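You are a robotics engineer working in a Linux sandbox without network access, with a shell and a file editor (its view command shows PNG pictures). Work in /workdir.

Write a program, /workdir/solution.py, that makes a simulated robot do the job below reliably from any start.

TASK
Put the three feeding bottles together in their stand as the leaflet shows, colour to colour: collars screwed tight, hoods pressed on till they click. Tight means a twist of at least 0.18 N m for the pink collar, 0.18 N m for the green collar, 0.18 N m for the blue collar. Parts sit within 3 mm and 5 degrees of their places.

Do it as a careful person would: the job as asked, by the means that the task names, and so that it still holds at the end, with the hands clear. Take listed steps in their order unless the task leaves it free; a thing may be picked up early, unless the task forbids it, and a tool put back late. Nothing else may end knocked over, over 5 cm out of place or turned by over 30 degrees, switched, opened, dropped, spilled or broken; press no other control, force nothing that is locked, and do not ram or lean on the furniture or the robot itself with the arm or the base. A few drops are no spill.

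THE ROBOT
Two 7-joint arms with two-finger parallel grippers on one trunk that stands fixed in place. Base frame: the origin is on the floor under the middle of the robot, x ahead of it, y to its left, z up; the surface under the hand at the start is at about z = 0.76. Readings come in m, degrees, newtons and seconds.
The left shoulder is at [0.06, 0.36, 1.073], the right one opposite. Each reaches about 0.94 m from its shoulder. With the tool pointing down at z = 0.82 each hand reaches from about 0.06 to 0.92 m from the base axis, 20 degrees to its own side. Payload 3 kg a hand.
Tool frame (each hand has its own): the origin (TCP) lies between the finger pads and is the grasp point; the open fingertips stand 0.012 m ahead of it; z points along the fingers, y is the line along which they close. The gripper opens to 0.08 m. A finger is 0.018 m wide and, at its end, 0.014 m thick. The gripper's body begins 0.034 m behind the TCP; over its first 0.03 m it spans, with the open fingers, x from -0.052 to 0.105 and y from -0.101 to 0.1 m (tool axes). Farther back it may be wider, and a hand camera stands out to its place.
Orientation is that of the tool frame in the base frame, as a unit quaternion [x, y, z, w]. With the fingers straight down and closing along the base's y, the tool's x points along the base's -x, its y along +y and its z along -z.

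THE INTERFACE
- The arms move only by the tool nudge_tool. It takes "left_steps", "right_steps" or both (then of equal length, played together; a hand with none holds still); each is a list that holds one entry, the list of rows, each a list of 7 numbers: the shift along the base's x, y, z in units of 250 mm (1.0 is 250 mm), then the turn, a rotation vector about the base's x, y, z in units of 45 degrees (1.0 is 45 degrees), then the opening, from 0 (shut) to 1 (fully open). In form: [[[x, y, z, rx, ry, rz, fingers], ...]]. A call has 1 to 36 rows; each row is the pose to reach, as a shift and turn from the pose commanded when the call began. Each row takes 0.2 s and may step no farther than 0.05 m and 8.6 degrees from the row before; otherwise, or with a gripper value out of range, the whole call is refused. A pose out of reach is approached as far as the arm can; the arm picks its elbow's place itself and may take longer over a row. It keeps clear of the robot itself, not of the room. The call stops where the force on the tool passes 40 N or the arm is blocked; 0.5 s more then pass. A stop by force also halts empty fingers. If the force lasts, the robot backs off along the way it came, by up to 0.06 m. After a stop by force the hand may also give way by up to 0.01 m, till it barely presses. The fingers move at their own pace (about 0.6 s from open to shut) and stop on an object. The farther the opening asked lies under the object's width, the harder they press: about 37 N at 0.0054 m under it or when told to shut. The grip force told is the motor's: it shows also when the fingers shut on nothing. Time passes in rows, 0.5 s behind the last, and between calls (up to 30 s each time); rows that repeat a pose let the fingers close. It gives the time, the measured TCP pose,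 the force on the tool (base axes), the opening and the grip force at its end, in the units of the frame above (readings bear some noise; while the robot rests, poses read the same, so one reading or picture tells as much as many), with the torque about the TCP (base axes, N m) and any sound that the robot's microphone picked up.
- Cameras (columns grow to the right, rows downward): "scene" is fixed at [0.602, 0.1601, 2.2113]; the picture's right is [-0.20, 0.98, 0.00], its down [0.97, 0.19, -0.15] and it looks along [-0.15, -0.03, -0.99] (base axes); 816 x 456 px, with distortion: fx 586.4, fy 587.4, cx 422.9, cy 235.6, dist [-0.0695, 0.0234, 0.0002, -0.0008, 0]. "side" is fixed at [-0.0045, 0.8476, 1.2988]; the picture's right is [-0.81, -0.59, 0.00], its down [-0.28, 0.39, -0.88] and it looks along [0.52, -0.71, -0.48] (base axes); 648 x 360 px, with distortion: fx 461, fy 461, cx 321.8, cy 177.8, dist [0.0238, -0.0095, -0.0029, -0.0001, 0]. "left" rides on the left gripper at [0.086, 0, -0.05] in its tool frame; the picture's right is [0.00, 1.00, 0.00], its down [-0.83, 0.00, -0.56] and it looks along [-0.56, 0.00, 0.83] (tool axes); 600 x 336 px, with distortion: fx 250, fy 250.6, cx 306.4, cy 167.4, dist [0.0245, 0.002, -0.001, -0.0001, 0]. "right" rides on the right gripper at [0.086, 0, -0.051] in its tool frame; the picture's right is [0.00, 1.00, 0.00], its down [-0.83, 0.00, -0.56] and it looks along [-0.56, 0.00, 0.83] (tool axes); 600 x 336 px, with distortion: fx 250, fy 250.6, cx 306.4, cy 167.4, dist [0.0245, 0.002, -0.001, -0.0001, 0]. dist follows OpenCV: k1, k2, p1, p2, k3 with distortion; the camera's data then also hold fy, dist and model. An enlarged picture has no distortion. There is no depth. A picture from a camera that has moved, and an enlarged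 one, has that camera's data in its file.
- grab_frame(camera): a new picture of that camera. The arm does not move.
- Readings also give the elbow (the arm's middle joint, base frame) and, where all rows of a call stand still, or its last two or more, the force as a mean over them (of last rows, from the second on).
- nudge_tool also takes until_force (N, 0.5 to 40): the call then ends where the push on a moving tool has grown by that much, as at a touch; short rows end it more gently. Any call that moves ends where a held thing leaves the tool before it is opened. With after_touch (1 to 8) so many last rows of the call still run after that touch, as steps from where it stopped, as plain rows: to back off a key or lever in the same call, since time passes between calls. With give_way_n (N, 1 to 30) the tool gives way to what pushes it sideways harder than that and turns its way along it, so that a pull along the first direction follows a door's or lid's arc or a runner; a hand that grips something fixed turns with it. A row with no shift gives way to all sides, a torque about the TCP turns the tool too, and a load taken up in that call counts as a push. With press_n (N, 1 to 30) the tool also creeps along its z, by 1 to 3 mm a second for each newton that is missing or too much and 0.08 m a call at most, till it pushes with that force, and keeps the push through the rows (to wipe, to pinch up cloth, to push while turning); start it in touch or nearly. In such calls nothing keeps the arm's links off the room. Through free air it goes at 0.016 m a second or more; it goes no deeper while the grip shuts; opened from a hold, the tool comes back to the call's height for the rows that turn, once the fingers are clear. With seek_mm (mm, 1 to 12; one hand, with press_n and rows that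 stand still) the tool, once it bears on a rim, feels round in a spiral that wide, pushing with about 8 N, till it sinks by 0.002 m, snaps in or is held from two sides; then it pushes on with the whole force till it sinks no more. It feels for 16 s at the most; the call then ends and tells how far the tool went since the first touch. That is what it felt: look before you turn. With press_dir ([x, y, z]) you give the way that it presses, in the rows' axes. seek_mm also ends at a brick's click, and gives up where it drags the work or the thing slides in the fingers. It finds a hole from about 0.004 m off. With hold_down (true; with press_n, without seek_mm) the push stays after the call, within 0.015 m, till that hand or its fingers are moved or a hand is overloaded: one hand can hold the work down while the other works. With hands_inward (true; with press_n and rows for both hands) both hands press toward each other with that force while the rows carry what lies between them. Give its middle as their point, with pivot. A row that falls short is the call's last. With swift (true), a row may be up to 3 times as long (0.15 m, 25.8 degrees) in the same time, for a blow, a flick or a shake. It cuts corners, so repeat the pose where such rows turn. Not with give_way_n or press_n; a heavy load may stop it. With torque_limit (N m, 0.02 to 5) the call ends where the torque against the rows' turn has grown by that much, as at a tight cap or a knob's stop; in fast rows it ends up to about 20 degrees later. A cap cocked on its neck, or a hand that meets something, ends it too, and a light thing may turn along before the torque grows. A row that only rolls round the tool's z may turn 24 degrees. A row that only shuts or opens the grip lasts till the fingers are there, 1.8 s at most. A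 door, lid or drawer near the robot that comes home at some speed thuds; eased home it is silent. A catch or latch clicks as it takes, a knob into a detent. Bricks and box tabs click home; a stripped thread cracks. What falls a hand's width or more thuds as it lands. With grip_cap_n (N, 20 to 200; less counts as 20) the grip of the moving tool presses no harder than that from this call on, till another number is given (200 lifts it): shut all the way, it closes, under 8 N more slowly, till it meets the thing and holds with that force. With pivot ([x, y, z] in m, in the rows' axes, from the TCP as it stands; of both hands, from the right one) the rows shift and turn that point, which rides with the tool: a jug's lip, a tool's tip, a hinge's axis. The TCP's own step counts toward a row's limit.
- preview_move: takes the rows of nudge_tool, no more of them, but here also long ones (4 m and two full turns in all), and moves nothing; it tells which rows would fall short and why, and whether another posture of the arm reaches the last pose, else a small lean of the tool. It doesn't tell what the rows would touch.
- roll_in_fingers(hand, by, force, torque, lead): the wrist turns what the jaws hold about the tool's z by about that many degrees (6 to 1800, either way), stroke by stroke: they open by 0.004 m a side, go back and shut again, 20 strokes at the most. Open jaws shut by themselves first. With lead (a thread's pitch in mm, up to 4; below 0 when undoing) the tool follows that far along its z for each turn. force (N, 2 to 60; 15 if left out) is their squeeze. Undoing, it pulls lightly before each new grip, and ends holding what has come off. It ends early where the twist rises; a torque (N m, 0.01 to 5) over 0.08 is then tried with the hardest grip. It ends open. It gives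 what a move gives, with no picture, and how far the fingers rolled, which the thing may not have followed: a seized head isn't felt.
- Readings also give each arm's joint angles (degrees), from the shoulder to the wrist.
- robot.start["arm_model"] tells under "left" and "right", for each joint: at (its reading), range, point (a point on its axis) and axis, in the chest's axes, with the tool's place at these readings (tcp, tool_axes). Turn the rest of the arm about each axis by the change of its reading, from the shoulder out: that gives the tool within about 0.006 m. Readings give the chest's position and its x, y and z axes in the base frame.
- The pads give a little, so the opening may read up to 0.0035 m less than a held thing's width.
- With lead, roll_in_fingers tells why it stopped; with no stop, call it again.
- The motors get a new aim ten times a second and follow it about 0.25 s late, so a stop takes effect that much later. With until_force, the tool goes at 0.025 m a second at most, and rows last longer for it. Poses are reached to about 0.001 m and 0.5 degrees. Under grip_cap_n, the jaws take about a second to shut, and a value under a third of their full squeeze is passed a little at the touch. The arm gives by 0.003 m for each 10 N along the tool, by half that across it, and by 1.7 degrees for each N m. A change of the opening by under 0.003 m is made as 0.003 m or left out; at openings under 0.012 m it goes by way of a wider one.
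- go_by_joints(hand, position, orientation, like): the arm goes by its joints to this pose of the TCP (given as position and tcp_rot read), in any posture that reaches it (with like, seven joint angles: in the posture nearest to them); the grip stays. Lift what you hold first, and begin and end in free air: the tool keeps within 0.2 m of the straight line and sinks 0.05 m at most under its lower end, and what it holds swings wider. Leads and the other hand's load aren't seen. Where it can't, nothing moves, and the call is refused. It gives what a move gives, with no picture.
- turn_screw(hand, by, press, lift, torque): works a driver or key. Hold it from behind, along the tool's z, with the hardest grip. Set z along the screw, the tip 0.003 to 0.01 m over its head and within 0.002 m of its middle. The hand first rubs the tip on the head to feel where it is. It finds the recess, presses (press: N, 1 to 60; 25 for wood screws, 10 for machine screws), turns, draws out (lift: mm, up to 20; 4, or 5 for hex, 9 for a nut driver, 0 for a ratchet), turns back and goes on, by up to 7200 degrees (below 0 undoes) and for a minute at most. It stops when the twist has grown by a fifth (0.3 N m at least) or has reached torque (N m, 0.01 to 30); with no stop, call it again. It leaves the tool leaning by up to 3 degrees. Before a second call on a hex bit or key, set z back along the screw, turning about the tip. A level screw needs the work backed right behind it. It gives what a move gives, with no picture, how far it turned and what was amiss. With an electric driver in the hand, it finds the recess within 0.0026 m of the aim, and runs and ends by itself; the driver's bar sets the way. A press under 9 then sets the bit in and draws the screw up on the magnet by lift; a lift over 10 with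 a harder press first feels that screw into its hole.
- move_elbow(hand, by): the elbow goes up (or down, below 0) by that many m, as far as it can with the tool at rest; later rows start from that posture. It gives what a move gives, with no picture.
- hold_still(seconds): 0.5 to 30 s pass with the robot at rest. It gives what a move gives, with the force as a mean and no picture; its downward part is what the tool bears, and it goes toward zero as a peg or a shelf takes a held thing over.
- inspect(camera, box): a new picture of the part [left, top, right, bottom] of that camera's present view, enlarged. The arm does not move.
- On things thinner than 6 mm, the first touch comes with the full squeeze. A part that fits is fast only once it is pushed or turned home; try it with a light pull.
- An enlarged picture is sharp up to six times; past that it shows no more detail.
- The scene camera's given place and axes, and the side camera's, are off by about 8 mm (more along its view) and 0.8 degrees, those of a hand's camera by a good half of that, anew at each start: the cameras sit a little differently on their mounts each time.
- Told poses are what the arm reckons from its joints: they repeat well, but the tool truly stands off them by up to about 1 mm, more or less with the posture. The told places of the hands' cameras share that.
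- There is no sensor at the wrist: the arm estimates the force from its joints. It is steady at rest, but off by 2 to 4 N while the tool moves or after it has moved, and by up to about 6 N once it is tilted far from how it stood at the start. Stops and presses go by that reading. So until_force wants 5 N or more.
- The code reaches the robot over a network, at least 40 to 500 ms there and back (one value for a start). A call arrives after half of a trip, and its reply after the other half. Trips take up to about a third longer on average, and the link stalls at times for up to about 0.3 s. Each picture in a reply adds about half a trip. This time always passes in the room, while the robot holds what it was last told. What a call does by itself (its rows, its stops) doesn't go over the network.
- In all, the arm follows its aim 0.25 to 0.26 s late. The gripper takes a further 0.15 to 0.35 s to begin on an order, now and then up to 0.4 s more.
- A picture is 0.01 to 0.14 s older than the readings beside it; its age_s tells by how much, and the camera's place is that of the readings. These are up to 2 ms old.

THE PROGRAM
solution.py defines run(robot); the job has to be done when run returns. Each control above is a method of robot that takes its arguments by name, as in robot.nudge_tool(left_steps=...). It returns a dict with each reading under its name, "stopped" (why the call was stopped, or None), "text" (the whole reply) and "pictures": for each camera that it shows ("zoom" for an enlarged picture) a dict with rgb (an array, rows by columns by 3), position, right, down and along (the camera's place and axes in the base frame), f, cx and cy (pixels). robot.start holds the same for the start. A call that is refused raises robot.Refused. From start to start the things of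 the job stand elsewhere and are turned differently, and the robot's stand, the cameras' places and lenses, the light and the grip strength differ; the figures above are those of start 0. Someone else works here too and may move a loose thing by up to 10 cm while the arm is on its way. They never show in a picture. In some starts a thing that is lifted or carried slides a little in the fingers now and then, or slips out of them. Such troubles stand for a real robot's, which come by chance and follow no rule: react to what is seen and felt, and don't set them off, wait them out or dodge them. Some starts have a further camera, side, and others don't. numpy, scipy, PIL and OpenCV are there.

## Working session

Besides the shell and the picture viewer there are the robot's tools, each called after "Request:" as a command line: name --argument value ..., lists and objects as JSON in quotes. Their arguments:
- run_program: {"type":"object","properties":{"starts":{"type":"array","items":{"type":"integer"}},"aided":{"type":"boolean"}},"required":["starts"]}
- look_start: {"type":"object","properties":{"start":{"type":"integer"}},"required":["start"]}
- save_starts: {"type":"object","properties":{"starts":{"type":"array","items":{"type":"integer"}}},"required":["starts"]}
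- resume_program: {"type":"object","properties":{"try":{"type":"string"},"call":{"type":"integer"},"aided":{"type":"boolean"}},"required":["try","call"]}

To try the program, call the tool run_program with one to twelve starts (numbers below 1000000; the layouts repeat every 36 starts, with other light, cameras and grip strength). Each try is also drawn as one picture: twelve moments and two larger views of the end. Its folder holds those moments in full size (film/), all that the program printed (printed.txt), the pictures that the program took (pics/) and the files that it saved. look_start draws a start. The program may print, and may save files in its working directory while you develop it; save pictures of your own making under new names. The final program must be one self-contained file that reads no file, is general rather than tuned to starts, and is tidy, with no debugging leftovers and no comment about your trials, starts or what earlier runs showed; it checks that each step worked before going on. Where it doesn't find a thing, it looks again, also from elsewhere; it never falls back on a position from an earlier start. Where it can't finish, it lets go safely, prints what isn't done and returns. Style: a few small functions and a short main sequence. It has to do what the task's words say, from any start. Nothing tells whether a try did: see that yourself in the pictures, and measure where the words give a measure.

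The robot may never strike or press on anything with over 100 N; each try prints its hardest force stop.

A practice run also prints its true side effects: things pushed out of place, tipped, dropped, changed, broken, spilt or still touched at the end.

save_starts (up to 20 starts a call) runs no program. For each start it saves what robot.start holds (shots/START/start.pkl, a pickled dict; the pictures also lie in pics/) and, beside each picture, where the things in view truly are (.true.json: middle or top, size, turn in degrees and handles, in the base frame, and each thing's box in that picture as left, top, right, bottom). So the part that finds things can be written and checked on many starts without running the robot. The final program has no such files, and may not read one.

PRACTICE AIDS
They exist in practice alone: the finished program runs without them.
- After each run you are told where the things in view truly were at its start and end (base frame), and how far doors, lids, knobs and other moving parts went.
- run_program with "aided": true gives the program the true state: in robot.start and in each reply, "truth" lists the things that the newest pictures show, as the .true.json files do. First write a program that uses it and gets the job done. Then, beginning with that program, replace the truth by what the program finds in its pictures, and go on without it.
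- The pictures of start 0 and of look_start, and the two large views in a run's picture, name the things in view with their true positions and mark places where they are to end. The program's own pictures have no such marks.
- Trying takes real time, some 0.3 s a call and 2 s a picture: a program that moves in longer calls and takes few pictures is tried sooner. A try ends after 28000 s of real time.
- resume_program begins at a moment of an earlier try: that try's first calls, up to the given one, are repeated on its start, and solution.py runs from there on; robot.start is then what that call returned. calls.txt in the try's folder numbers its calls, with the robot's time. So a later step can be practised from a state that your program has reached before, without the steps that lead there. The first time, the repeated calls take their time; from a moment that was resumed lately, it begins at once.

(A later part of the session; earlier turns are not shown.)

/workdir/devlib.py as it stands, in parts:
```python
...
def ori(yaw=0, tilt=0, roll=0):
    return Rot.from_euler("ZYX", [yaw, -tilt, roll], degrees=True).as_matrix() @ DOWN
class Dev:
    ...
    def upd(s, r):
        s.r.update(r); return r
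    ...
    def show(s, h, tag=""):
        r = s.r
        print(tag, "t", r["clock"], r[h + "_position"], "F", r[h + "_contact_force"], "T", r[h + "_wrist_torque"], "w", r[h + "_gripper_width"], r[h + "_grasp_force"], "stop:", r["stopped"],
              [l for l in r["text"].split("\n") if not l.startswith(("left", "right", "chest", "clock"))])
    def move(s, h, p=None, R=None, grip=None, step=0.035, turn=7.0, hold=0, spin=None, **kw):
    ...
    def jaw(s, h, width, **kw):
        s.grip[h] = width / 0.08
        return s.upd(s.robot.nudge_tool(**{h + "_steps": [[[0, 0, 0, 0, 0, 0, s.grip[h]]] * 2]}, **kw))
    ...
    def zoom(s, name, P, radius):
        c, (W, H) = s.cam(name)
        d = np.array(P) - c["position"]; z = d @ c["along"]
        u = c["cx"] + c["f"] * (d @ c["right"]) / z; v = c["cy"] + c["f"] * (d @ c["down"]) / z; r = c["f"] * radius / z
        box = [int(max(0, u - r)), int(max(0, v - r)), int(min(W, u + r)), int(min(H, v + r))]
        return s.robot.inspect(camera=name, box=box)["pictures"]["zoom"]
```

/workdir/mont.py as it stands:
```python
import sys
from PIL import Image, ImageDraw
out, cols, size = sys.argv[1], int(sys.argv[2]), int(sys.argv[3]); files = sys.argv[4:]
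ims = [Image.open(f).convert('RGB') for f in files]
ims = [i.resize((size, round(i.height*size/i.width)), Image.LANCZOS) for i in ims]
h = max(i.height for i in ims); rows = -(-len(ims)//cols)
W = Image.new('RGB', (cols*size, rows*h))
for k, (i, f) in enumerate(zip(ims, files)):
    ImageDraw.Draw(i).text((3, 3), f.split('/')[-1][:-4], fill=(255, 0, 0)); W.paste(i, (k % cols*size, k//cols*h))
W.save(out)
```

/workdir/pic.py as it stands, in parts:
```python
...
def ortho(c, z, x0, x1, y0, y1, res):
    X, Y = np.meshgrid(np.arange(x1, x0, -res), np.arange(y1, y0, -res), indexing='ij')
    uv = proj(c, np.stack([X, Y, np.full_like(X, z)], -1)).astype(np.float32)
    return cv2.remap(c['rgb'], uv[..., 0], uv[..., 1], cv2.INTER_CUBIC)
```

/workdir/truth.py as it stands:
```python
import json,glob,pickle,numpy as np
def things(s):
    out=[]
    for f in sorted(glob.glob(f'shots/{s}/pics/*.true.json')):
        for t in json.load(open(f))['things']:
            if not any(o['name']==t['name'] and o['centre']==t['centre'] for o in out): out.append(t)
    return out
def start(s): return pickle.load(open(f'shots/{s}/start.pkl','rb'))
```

Request:
resume_program --try "013_start0" --call 127 --aided true

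```text
start 0: the program ran to its end; ended at 281 s after 29 calls; force stops 0; side effects: wh fb bottle pink is still touched; wh fb collar pink is still touched; picture: runs/014_start0/film.png
truly, at the start (base frame, m): bottle stand middle [0.559, 0.127, 0.776], turned -82.0 degrees; pink feeding bottle middle [0.473, 0.332, 0.817], turned 20.0 degrees; vent tube middle [0.515, 0.51, 0.775], turned -39.0 degrees; teat middle [0.42, -0.057, 0.782], turned 159.0 degrees; green feeding bottle middle [0.429, 0.214, 0.817], turned -25.0 degrees; vent tube middle [0.34, 0.366, 0.768], turned -126.0 degrees; teat middle [0.386, -0.186, 0.782], turned 40.0 degrees; blue feeding bottle middle [0.418, 0.554, 0.817], turned 87.0 degrees; vent tube middle [0.581, 0.341, 0.771], turned 146.0 degrees; teat middle [0.517, -0.048, 0.782], turned 172.0 degrees; pink collar middle [0.703, -0.19, 0.769], turned 179.0 degrees; pink hood middle [0.401, -0.301, 0.785], turned 138.0 degrees; green collar middle [0.494, -0.148, 0.769], turned -9.0 degrees; green hood middle [0.656, -0.273, 0.785], turned 33.0 degrees; blue collar middle [0.407, 0.092, 0.769], turned -75.0 degrees; blue hood middle [0.578, -0.136, 0.785], turned -48.0 degrees
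truly, at the end (base frame, m): bottle stand middle [0.559, 0.127, 0.776], turned -82.0 degrees; pink feeding bottle middle [0.479, 0.001, 1.069], turned 2.0 degrees; vent tube middle [0.516, 0.509, 0.775], turned -37.0 degrees; teat middle [0.42, -0.057, 0.782], turned 159.0 degrees; green feeding bottle middle [0.429, 0.215, 0.817], turned -24.0 degrees; vent tube middle [0.34, 0.366, 0.768], turned -126.0 degrees; teat middle [0.386, -0.186, 0.782], turned 40.0 degrees; blue feeding bottle middle [0.418, 0.554, 0.817], turned 87.0 degrees; vent tube middle [0.479, 0.0, 1.078], turned 39.0 degrees; teat middle [0.479, 0.002, 1.146], turned 100.0 degrees; pink collar middle [0.479, 0.001, 1.125], turned -86.0 degrees; pink hood middle [0.401, -0.301, 0.785], turned 138.0 degrees; green collar middle [0.494, -0.148, 0.769], turned -9.0 degrees; green hood middle [0.656, -0.273, 0.785], turned 33.0 degrees; blue collar middle [0.407, 0.092, 0.769], turned -75.0 degrees; blue hood middle [0.578, -0.136, 0.785], turned -48.0 degrees
3@12 T [-0.03, -0.01, 0.35] 0.32 [-0.3, -0.3, 11.3] (5.0, -106.0, 1, 1, 0.056) []
3@12 T [-0.17, -0.08, 0.72] -0.26 [-1.7, 0.3, 10.2] (4.0, -106.0, 1, 1, 0.055) []
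3@12 T [-0.02, -0.01, 0.98] -0.46 [-0.8, -1.0, 10.6] (4.0, -106.0, 1, 1, 0.056) []
3@20 T [-0.1, 0.24, 1.03] -0.42 [-0.8, -0.3, 17.3] (4.0, -106.0, 1, 1, 0.056) []
3@20 T [-0.14, 0.31, 0.91] -0.27 [-1.2, 0.5, 18.6] (4.0, -106.0, 1, 1, 0.056) []
3@20 T [-0.06, 0.17, 1.04] -0.34 [-3.8, -2.1, 20.7] (4.0, -106.0, 1, 1, 0.056) []
3@20 T [-0.1, 0.19, 0.88] -0.26 [-4.1, -2.5, 20.6] (4.0, -106.0, 1, 1, 0.056) []
3@20 T [-0.01, 0.24, 0.74] -0.28 [-2.3, -3.3, 19.9] (4.0, -106.0, 1, 1, 0.056) []
3@20 T [0.03, -0.01, 0.67] -0.25 [-5.1, -4.0, 18.7] (4.0, -106.0, 1, 1, 0.056) []
3@30 T [-0.04, 0.17, 0.84] -0.32 [-4.8, -5.3, 26.7] (4.0, -106.0, 1, 1, 0.055) []
3@30 T [-0.01, 0.25, 0.79] -0.25 [-3.6, -4.2, 28.0] (4.0, -106.0, 1, 1, 0.056) []
3@30 T [0.04, 0.1, 0.93] -0.35 [-4.6, -4.6, 28.2] (4.0, -106.0, 1, 1, 0.056) []
3@30 T [0.06, 0.28, 1.27] -0.67 [-4.3, -4.0, 28.9] (3.0, -106.0, 1, 1, 0.056) []
3@30 T [-0.04, 0.08, 1.51] -0.9 [-5.0, -5.3, 29.6] (2.0, -106.0, 1, 1, 0.056) []
3@30 T [0.0, 0.19, 1.2] -0.55 [-4.6, -4.2, 30.4] (-1.0, -106.0, 1, 1, 0.056) []
3@30 T [0.08, 0.03, 1.28] -0.56 [-3.1, -2.8, 31.0] (-2.0, -106.0, 1, 1, 0.055) []
3@30 T [-0.09, 0.13, 1.28] -0.63 [-3.3, -2.5, 27.8] (-2.0, -106.0, 1, 1, 0.056) []
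3@30 T [-0.07, 0.14, 1.29] -0.64 [-3.4, -2.6, 27.9] (-2.0, -106.0, 1, 1, 0.056) []
3@30 T [-0.07, 0.14, 1.27] -0.63 [-3.2, -2.6, 27.9] (-2.0, -106.0, 1, 1, 0.056) []
-3@0 T [0.01, -0.08, 0.56] 0.29 [-2.4, -1.9, 27.0] (-1.0, -105.0, 1, 1, 0.055) []
-3@0 T [0.1, 0.0, -0.09] 0.82 [-3.4, -2.8, 25.5] (1.0, -105.0, 1, 1, 0.055) []
-3@5 T [0.29, 0.08, -0.04] 0.55 [-2.0, -4.5, 8.7] (1.0, -102.0, 1, 1, 0.056) []
-3@5 T [0.07, -0.02, -0.44] 0.92 [-2.5, -2.5, 5.3] (2.0, -101.0, 1, 1, 0.056) []
-3@5 T [-0.14, -0.05, -0.64] 1.16 [-1.9, -2.6, 5.3] (3.0, -101.0, 1, 1, 0.056) []
-3@5 T [-0.24, -0.16, -0.88] 1.41 [-1.8, -1.4, 2.7] (4.0, -100.0, 1, 1, 0.056) []
-3@20 T [-0.2, -0.02, -0.07] 0.51 [-1.7, -3.9, 18.1] (2.0, -94.0, 1, 1, 0.056) []
-3@20 T [-0.14, -0.04, -0.01] 0.61 [-0.7, -4.0, 20.3] (2.0, -91.0, 1, 1, 0.056) []
-3@20 T [-0.18, -0.09, 0.0] 0.79 [-1.4, -4.2, 19.8] (2.0, -88.0, 1, 1, 0.056) []
```

```bash
cd /workdir
cat > exp.py <<'EOF'
def run(robot):
    d = Dev(robot)
    d.upd(robot.hold_still(seconds=0.5))
    T = np.array([0.547, 0.2124]); P=[0.401,-0.301]
    def tr(r): print("     ",[ (t['centre'],t['tilt']) for t in r['truth'] if ('pink' in t['name'])])
    d.jaw("right",0.066); d.move("right",[*T,1.0]); d.zoom("left",[*T,0.895],0.04)
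    def gj(p,R,like=None):
        t=d.r["clock"]; q=d.r["right_joint angles"]
        kw={} if like is None else dict(like=like)
        d.upd(robot.go_by_joints(hand="right",position=list(p),orientation=list(Rot.from_matrix(R).as_quat()),**kw))
        print("gj",round(d.r["clock"]-t,1),q,like,d.r["right_joint angles"],d.r["right_elbow"]); d.show("right")
    gj([*T,1.0],ori(40),[50,40,0,75,0,63,10])
    gj([*P,1.0],ori(0),[10,-30,0,155,0,55,10])
    d.move("right",[*P,0.785],grip=0.9,step=0.02,hold=1); d.show("right","at hood")
    d.jaw("right",0,grip_cap_n=200); d.show("right","grip")
    d.move("right",[*P,1.0])
    gj([*T,0.99],ori(40),[50,40,0,75,0,63,10])
    d.move("right",[*T,0.96],hold=1); d.zoom("left",[*T,0.955],0.04); d.zoom("right",[*T,0.955],0.05)
    d.move("right",[*T,0.925],step=0.01)
    d.move("right",[*T,0.90],step=0.005,until_force=7); d.show("right","touch"); tr(d.r); d.zoom("left",[*T,0.905],0.04)
    for f in (8,12,16,20,25,30):
        r=d.upd(robot.nudge_tool(right_steps=[[[0,0,0,0,0,0,0]]*6], press_n=f)); d.show("right","press"); tr(r)
    print(r.keys())
    d.zoom("left",[*T,0.905],0.04)
    d.jaw("right",0.07); d.move("right",[*T,1.0]); d.zoom("left",[*T,0.905],0.04); tr(d.r)
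EOF
cat devlib.py exp.py > solution.py
```

```text
(no output)
```

Request:
resume_program --try "009_start0" --call 94 --aided true

```text
start 0: the program ran to its end; ended at 214 s after 26 calls; force stops 0; side effects: none; picture: runs/015_start0/film.png
truly, at the start (base frame, m): bottle stand middle [0.559, 0.127, 0.776], turned -82.0 degrees; pink feeding bottle middle [0.473, 0.332, 0.817], turned 20.0 degrees; vent tube middle [0.515, 0.51, 0.775], turned -39.0 degrees; teat middle [0.42, -0.057, 0.782], turned 159.0 degrees; green feeding bottle middle [0.429, 0.214, 0.817], turned -25.0 degrees; vent tube middle [0.34, 0.366, 0.768], turned -126.0 degrees; teat middle [0.386, -0.186, 0.782], turned 40.0 degrees; blue feeding bottle middle [0.418, 0.554, 0.817], turned 87.0 degrees; vent tube middle [0.581, 0.341, 0.771], turned 146.0 degrees; teat middle [0.517, -0.048, 0.782], turned 172.0 degrees; pink collar middle [0.703, -0.19, 0.769], turned 179.0 degrees; pink hood middle [0.401, -0.301, 0.785], turned 138.0 degrees; green collar middle [0.494, -0.148, 0.769], turned -9.0 degrees; green hood middle [0.656, -0.273, 0.785], turned 33.0 degrees; blue collar middle [0.407, 0.092, 0.769], turned -75.0 degrees; blue hood middle [0.578, -0.136, 0.785], turned -48.0 degrees
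truly, at the end (base frame, m): bottle stand middle [0.559, 0.127, 0.776], turned -82.0 degrees; pink feeding bottle middle [0.548, 0.212, 0.827], turned -75.0 degrees; vent tube middle [0.516, 0.509, 0.775], turned -37.0 degrees; teat middle [0.42, -0.057, 0.782], turned 159.0 degrees; green feeding bottle middle [0.429, 0.215, 0.817], turned -24.0 degrees; vent tube middle [0.34, 0.366, 0.768], turned -126.0 degrees; teat middle [0.386, -0.186, 0.782], turned 40.0 degrees; blue feeding bottle middle [0.418, 0.554, 0.817], turned 87.0 degrees; vent tube middle [0.547, 0.212, 0.836], turned -37.0 degrees; teat middle [0.548, 0.212, 0.904], turned 27.0 degrees; pink collar middle [0.548, 0.212, 0.883], turned 166.0 degrees; pink hood middle [0.548, 0.212, 0.91], turned 178.0 degrees; green collar middle [0.494, -0.148, 0.769], turned -9.0 degrees; green hood middle [0.656, -0.273, 0.785], turned 33.0 degrees; blue collar middle [0.407, 0.092, 0.769], turned -75.0 degrees; blue hood middle [0.578, -0.136, 0.785], turned -48.0 degrees
, 63, 10] [48.7, 42.2, 1.4, 67.9, -1.1, 69.6, 10.3] [0.239, -0.153, 1.2513]
 t 193.7 [0.5472, 0.212, 0.9899] F [0.1, -1.9, 1.2] T [0.13, -0.14, 0.15] w 0.0525 36.4 stop: None []
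touch t 198.6 [0.5474, 0.2127, 0.9114] F [-0.5, -0.2, 1.9] T [-0.04, -0.11, 0.09] w 0.0525 36.7 stop: stopped in row 5 (right hand): the force on the tool changed by as much as was asked; the commanded pose now lies on the row's line, as far along as the tool got ["stopped in row 5 (right hand): the force on the tool changed by as much as was asked; the commanded pose now lies on the row's line, as far along as the tool got"]
      [([0.546, 0.212, 0.827], 0), ([0.546, 0.212, 0.883], 0), ([0.547, 0.213, 0.911], 0)]
press t 200.8 [0.5478, 0.2128, 0.9108] F [-1.3, -0.1, 7.7] T [-0.09, -0.07, 0.09] w 0.0525 37.2 stop: None []
      [([0.546, 0.212, 0.827], 0), ([0.546, 0.212, 0.883], 0), ([0.547, 0.213, 0.911], 0)]
press t 202.7 [0.5481, 0.2131, 0.9106] F [-1.0, -1.3, 11.6] T [-0.06, 0.09, 0.09] w 0.0525 36.9 stop: None []
      [([0.547, 0.213, 0.827], 0), ([0.547, 0.213, 0.883], 0), ([0.547, 0.213, 0.91], 0)]
press t 204.6 [0.5481, 0.2132, 0.9104] F [-0.6, -1.8, 15.8] T [-0.06, 0.12, 0.08] w 0.0525 36.9 stop: None []
      [([0.547, 0.213, 0.827], 0), ([0.547, 0.213, 0.882], 0), ([0.547, 0.213, 0.91], 0)]
press t 206.4 [0.5488, 0.2129, 0.9097] F [-0.6, -3.4, 19.4] T [0.07, 0.01, 0.09] w 0.0526 36.8 stop: None ['heard: snap']
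      [([0.547, 0.213, 0.827], 1), ([0.548, 0.213, 0.883], 1), ([0.548, 0.213, 0.91], 1)]
press t 208.3 [0.5485, 0.2134, 0.9097] F [-2.5, -5.1, 24.2] T [0.06, -0.11, 0.07] w 0.0526 36.7 stop: None []
      [([0.547, 0.213, 0.827], 1), ([0.548, 0.213, 0.883], 1), ([0.548, 0.214, 0.91], 1)]
press t 210.2 [0.5494, 0.2141, 0.9101] F [-2.7, -4.4, 30.4] T [-0.14, -0.12, 0.14] w 0.0526 37.3 stop: None []
      [([0.548, 0.213, 0.827], 1), ([0.548, 0.214, 0.884], 1), ([0.549, 0.214, 0.91], 1)]
dict_keys(['stopped', 'text', 'clock', 'left_position', 'left_tcp_rot', 'left_contact_force', 'left_mean force', 'left_wrist_torque', 'left_gripper_width', 'left_grasp_force', 'left_joint angles', 'left_elbow', 'right_position', 'right_tcp_rot', 'right_contact_force', 'right_mean force', 'right_wrist_torque', 'right_gripper_width', 'right_grasp_force', 'right_joint angles', 'right_elbow', "right joints allow a turn about the tool's z of", 'chest position', 'chest axes', 'truth', 'pictures'])
      [([0.548, 0.212, 0.827], 0), ([0.548, 0.212, 0.883], 0), ([0.548, 0.212, 0.91], 0)]
```

```bash
cd /workdir; cut -c1-230 runs/015_start0/printed.txt | head -10;  python3 mont.py v/a.png 3 600 $(ls runs/015_start0/pics/*_zoom.png | tail -6)
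```

```text
gj 3.3 [72.0, 47.9, -36.0, 66.4, 26.6, 73.7, 98.0] [50, 40, 0, 75, 0, 63, 10] [49.9, 42.2, -0.4, 66.4, 0.1, 71.4, 9.6] [0.236, -0.151, 1.2521]
 t 179.6 [0.5469, 0.2124, 1.0001] F [0.6, 1.1, 1.4] T [-0.18, 0.09, 0.04] w 0.0655 0.1 stop: None []
gj 3.5 [49.9, 42.2, -0.4, 66.4, 0.1, 71.4, 9.6] [10, -30, 0, 155, 0, 55, 10] [10.3, -31.0, -0.6, 160.3, -0.2, 50.5, 9.6] [-0.0309, -0.377, 1.3861]
 t 183.1 [0.401, -0.301, 1.0002] F [0.9, 1.6, 0.5] T [-0.15, 0.04, 0.16] w 0.0655 0.0 stop: None []
at hood t 186.2 [0.4013, -0.301, 0.7847] F [1.1, 0.0, 1.6] T [-0.03, -0.02, 0.1] w 0.0716 0.2 stop: None []
grip t 188.2 [0.4012, -0.301, 0.7847] F [1.0, 0.0, 1.6] T [-0.02, -0.02, 0.1] w 0.0525 37.1 stop: None []
gj 3.5 [9.9, -31.0, 0.0, 160.2, 0.0, 50.8, 9.9] [50, 40, 0, 75, 0, 63, 10] [48.7, 42.2, 1.4, 67.9, -1.1, 69.6, 10.3] [0.239, -0.153, 1.2513]
 t 193.7 [0.5472, 0.212, 0.9899] F [0.1, -1.9, 1.2] T [0.13, -0.14, 0.15] w 0.0525 36.4 stop: None []
touch t 198.6 [0.5474, 0.2127, 0.9114] F [-0.5, -0.2, 1.9] T [-0.04, -0.11, 0.09] w 0.0525 36.7 stop: stopped in row 5 (right hand): the force on the tool changed by as much as was asked; the commanded pose now lies on the row's l
      [([0.546, 0.212, 0.827], 0), ([0.546, 0.212, 0.883], 0), ([0.547, 0.213, 0.911], 0)]
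```

View /workdir/v/a.png

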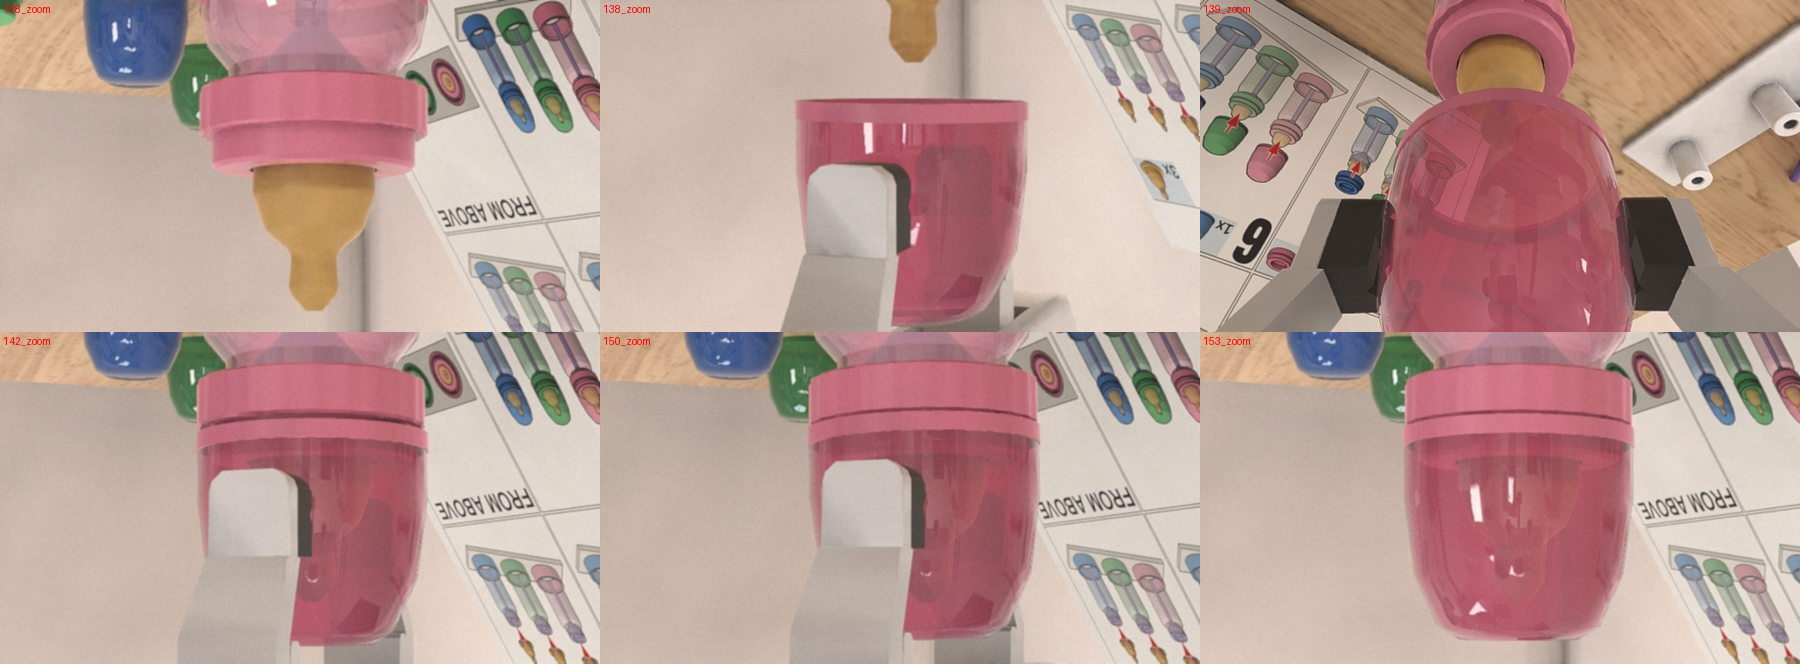

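```bash
cd /workdir
mkdir -p src; cat > src/a_head.py <<'EOF'
"""Assemble three feeding bottles in their stand: bottles, vent tubes, teats, collars, hoods."""
import itertools
from dataclasses import dataclass, field, replace

import cv2
import numpy as np
from scipy.spatial import cKDTree
from scipy.spatial.transform import Rotation

TABLE = 0.76
UP = np.array([0.0, 0.0, 1.0])
COLOURS = ("pink", "green", "blue")


def unit(v):
    return v / np.linalg.norm(v, axis=-1, keepdims=True)


def turn(vector):
    """Rotation matrix of a rotation vector in radians."""
    return Rotation.from_rotvec(vector).as_matrix()


def heading(degrees):
    return np.array([np.cos(np.radians(degrees)), np.sin(np.radians(degrees)), 0.0])


def pointing(yaw, tilt=0.0):
    """Tool axes with the fingers down, leant forward by tilt and then turned by yaw (degrees)."""
    return Rotation.from_euler("ZY", [yaw, -tilt], degrees=True).as_matrix() @ np.diag([-1.0, 1.0, -1.0])


EOF
cat > src/e_chain.py <<'EOF'
class Chain:
    """Kinematics of one arm, for many postures at once (joint angles in radians)."""

    def __init__(self, model, chest):
        self.at, (self.low, self.high) = np.radians(model["at"]), np.radians(model["range"]).T
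        self.points, self.axes = np.array(model["point"]) + chest, unit(np.array(model["axis"]))
        self.tcp, self.tool = np.array(model["tcp"]) + chest, np.array(model["tool_axes"]).T
        self.cross = [np.cross(np.eye(3), axis) for axis in self.axes]

    def forward(self, q):
        """Points and axes of the joints, and place and axes of the tool."""
        R, t = np.tile(np.eye(3), (len(q), 1, 1)), np.zeros((len(q), 3))
        points, axes = [], []
        for angle, point, axis, K in zip((q - self.at).T[:, :, None, None], self.points, self.axes, self.cross):
            points.append(R @ point + t)
            axes.append(R @ axis)
            R = R @ (np.eye(3) + np.sin(angle) * K + (1 - np.cos(angle)) * (K @ K))
            t = points[-1] - R @ point
        return np.stack(points, 1), np.stack(axes, 1), R @ self.tcp + t, R @ self.tool

    def refine(self, q, places, frames, steps=30):
        """Postures near q that reach the poses, drawn toward a raised elbow; and which of them do reach."""
        low, high = self.low + 0.12, self.high - 0.12
        low[3] = 0.75
        for step in range(steps + 1):
            points, axes, tcp, R = self.forward(q)
            spin = Rotation.from_matrix(frames @ R.transpose(0, 2, 1)).as_rotvec()
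            miss = np.concatenate([places - tcp, 0.3 * spin], 1)
            if step == steps:
                return q, np.linalg.norm(miss, axis=1) < 0.001
            J = np.concatenate([np.cross(axes, tcp[:, None] - points), 0.3 * axes], 2)
            stiff = np.full(q.shape, 0.004 if step < steps - 8 else 0.0002) + 5.0 * ((q <= low) | (q >= high)) * (step % 3 > 0)
            pull = np.zeros(q.shape)
            if step < steps - 8:
                stiff[:, 2] += 0.02
                pull[:, 2] = -0.02 * q[:, 2]
            change = np.linalg.solve(J @ J.transpose(0, 2, 1) + stiff[:, :, None] * np.eye(7),
                                     J @ miss[:, :, None] + pull[:, :, None])[:, :, 0]
            q = np.clip(q + change / np.maximum(1, np.abs(change).max(1, keepdims=True) / 0.5), low, high)

    def strain(self, q):
        """How awkward postures are: elbow swung aside, wrist twisted, joints near their ends."""
        near_end = np.maximum(0, 0.45 - np.minimum(q - self.low, self.high - q))
        return q[..., 2] ** 2 + 0.1 * q[..., 4] ** 2 + 4 * (near_end ** 2).sum(-1) + 0.3 * np.maximum(0, 1.1 - q[..., 3])

    def inverse(self, places, frames):
        """The easiest posture for each pose, and its strain (infinite where it is out of reach)."""
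        middle = (self.low[6] + self.high[6]) / 2
        seeds = np.array([[0, 0.2, 0, 1.9, twist, 1.0, middle + roll] for twist in (-1.2, 1.2) for roll in (-1.9, 0, 1.9)])
        reach = places - 0.2 * frames[:, :, 2] - self.points[0]
        q = np.tile(seeds, (len(places), 1, 1))
        q[:, :, 0] = (self.axes[0, 2] * np.arctan2(reach[:, 1], reach[:, 0]))[:, None]
        q, reached = self.refine(q.reshape(-1, 7), places.repeat(len(seeds), 0), frames.repeat(len(seeds), 0))
        strain = np.where(reached, self.strain(q), np.inf).reshape(len(places), -1)
        return q.reshape(len(places), -1, 7)[np.arange(len(places)), strain.argmin(1)], strain.min(1)


EOF
cat src/a_head.py src/e_chain.py > /tmp/k.py; cat >> /tmp/k.py <<'EOF'
import sys,time; sys.path.insert(0,'/workdir')
from truth import *; from pic import *
d=start(0)
np.set_printoptions(precision=3,suppress=True,linewidth=150)
for h in ('left','right'):
    c=Chain(d['arm_model'][h],np.array(d['chest position']))
    if h=='right':
        P,A,t,R=c.forward(np.radians([[49.9,42.2,-0.4,66.4,0.1,71.4,9.6],[10.3,-31.0,-0.6,160.3,-0.2,50.5,9.6]])); print(t,P[:,3])
    s=1 if h=='left' else -1
    poses=[([0.5,s*0.2,0.8],pointing(y,t)) for t in (0,-35,50) for y in range(-180,180,45)]
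    t0=time.time(); q,st=c.inverse(np.array([p for p,R in poses]),np.array([R for p,R in poses])); print(time.time()-t0)
    if h=='left':
        for a,b in zip(q,st): print(np.degrees(a).round(),round(b,2))
from PIL import Image,ImageDraw
W=Image.new('RGB',(1500,1000))
for i,s in enumerate([3,6,12,18,19,26]):
    c=start(s)['pictures']['scene']
    im=Image.fromarray(ortho(c,0.0,-1.2,1.3,-1.2,1.3,2.5/500)); dr=ImageDraw.Draw(im)
    for x in np.arange(-1,1.3,0.2):
        v=(1.3-x)*200; dr.line([0,v,8,v],fill='red'); dr.text((10,v-5),'%.1f'%x,fill='red')
        dr.line([v,0,v,500 if abs(x+0.6)<.01 else 8],fill='red'); dr.text((v-8,10),'%.1f'%x,fill='red')
    W.paste(im,(i%3*500,i//3*500))
W.save('/workdir/v/a.png')
EOF
python3 /tmp/k.py
```

```text
0.02896285057067871
[  20.   19.    0.  143.    0.   18. -160.] 0.0
[  20.   19.    0.  143.    0.   18. -115.] 0.0
[ 20.  19.   0. 143.   0.  18. -70.] 0.0
[ 20.  19.   0. 143.   0.  18. -25.] 0.0
[ 20.  19.   0. 143.   0.  18.  20.] 0.0
[ 20.  19.   0. 143.   0.  18.  65.] 0.0
[ 20.  19.  -0. 143.   0.  18. 110.] 0.34
[  15.   19.    4.  143.   -4.   18. -202.] 0.44
[  18.   20.    0.  138. -139.   16.  -25.] 0.59
[ 25.  20.  -0. 140. -80.  33. -37.] 0.19
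[ 29.  25.  -0. 129. -40.  52. -29.] 0.05
[ 24.  31.  -0. 117. -13.  66. -12.] 0.01
[ 17.  31.   0. 117.  10.  66.  10.] 0.0
[ 12.  26.   0. 127.  36.  54.  28.] 0.04
[ 14.  20.   0. 139.  74.  35.  36.] 0.17
[ 22.  20.  -0. 139. 131.  17.  28.] 0.53
[  15.   40.    0.  103.   12.   85. -171.] 0.0
[   7.   33.    0.  119.   40.   70. -157.] 0.05
[   7.   24.    0.  137.   81.   50. -155.] 0.2
[  16.   19.   -0.  145.  141.   37. -167.] 0.62
[  23.   19.   -0.  145. -149.   36. -191.] 0.89
[103.  56. -63. 146. -15.   8. 112.] 1.64
[  26.   32.    8.  121.  -47.   70. -202.] 0.52
[  26.   40.    0.  104.  -14.   84. -191.] 0.08
[[ 0.547  0.212  1.   ]
 [ 0.401 -0.301  1.   ]] [[ 0.237 -0.151  1.252]
 [-0.03  -0.377  1.386]]
0.027221202850341797
```

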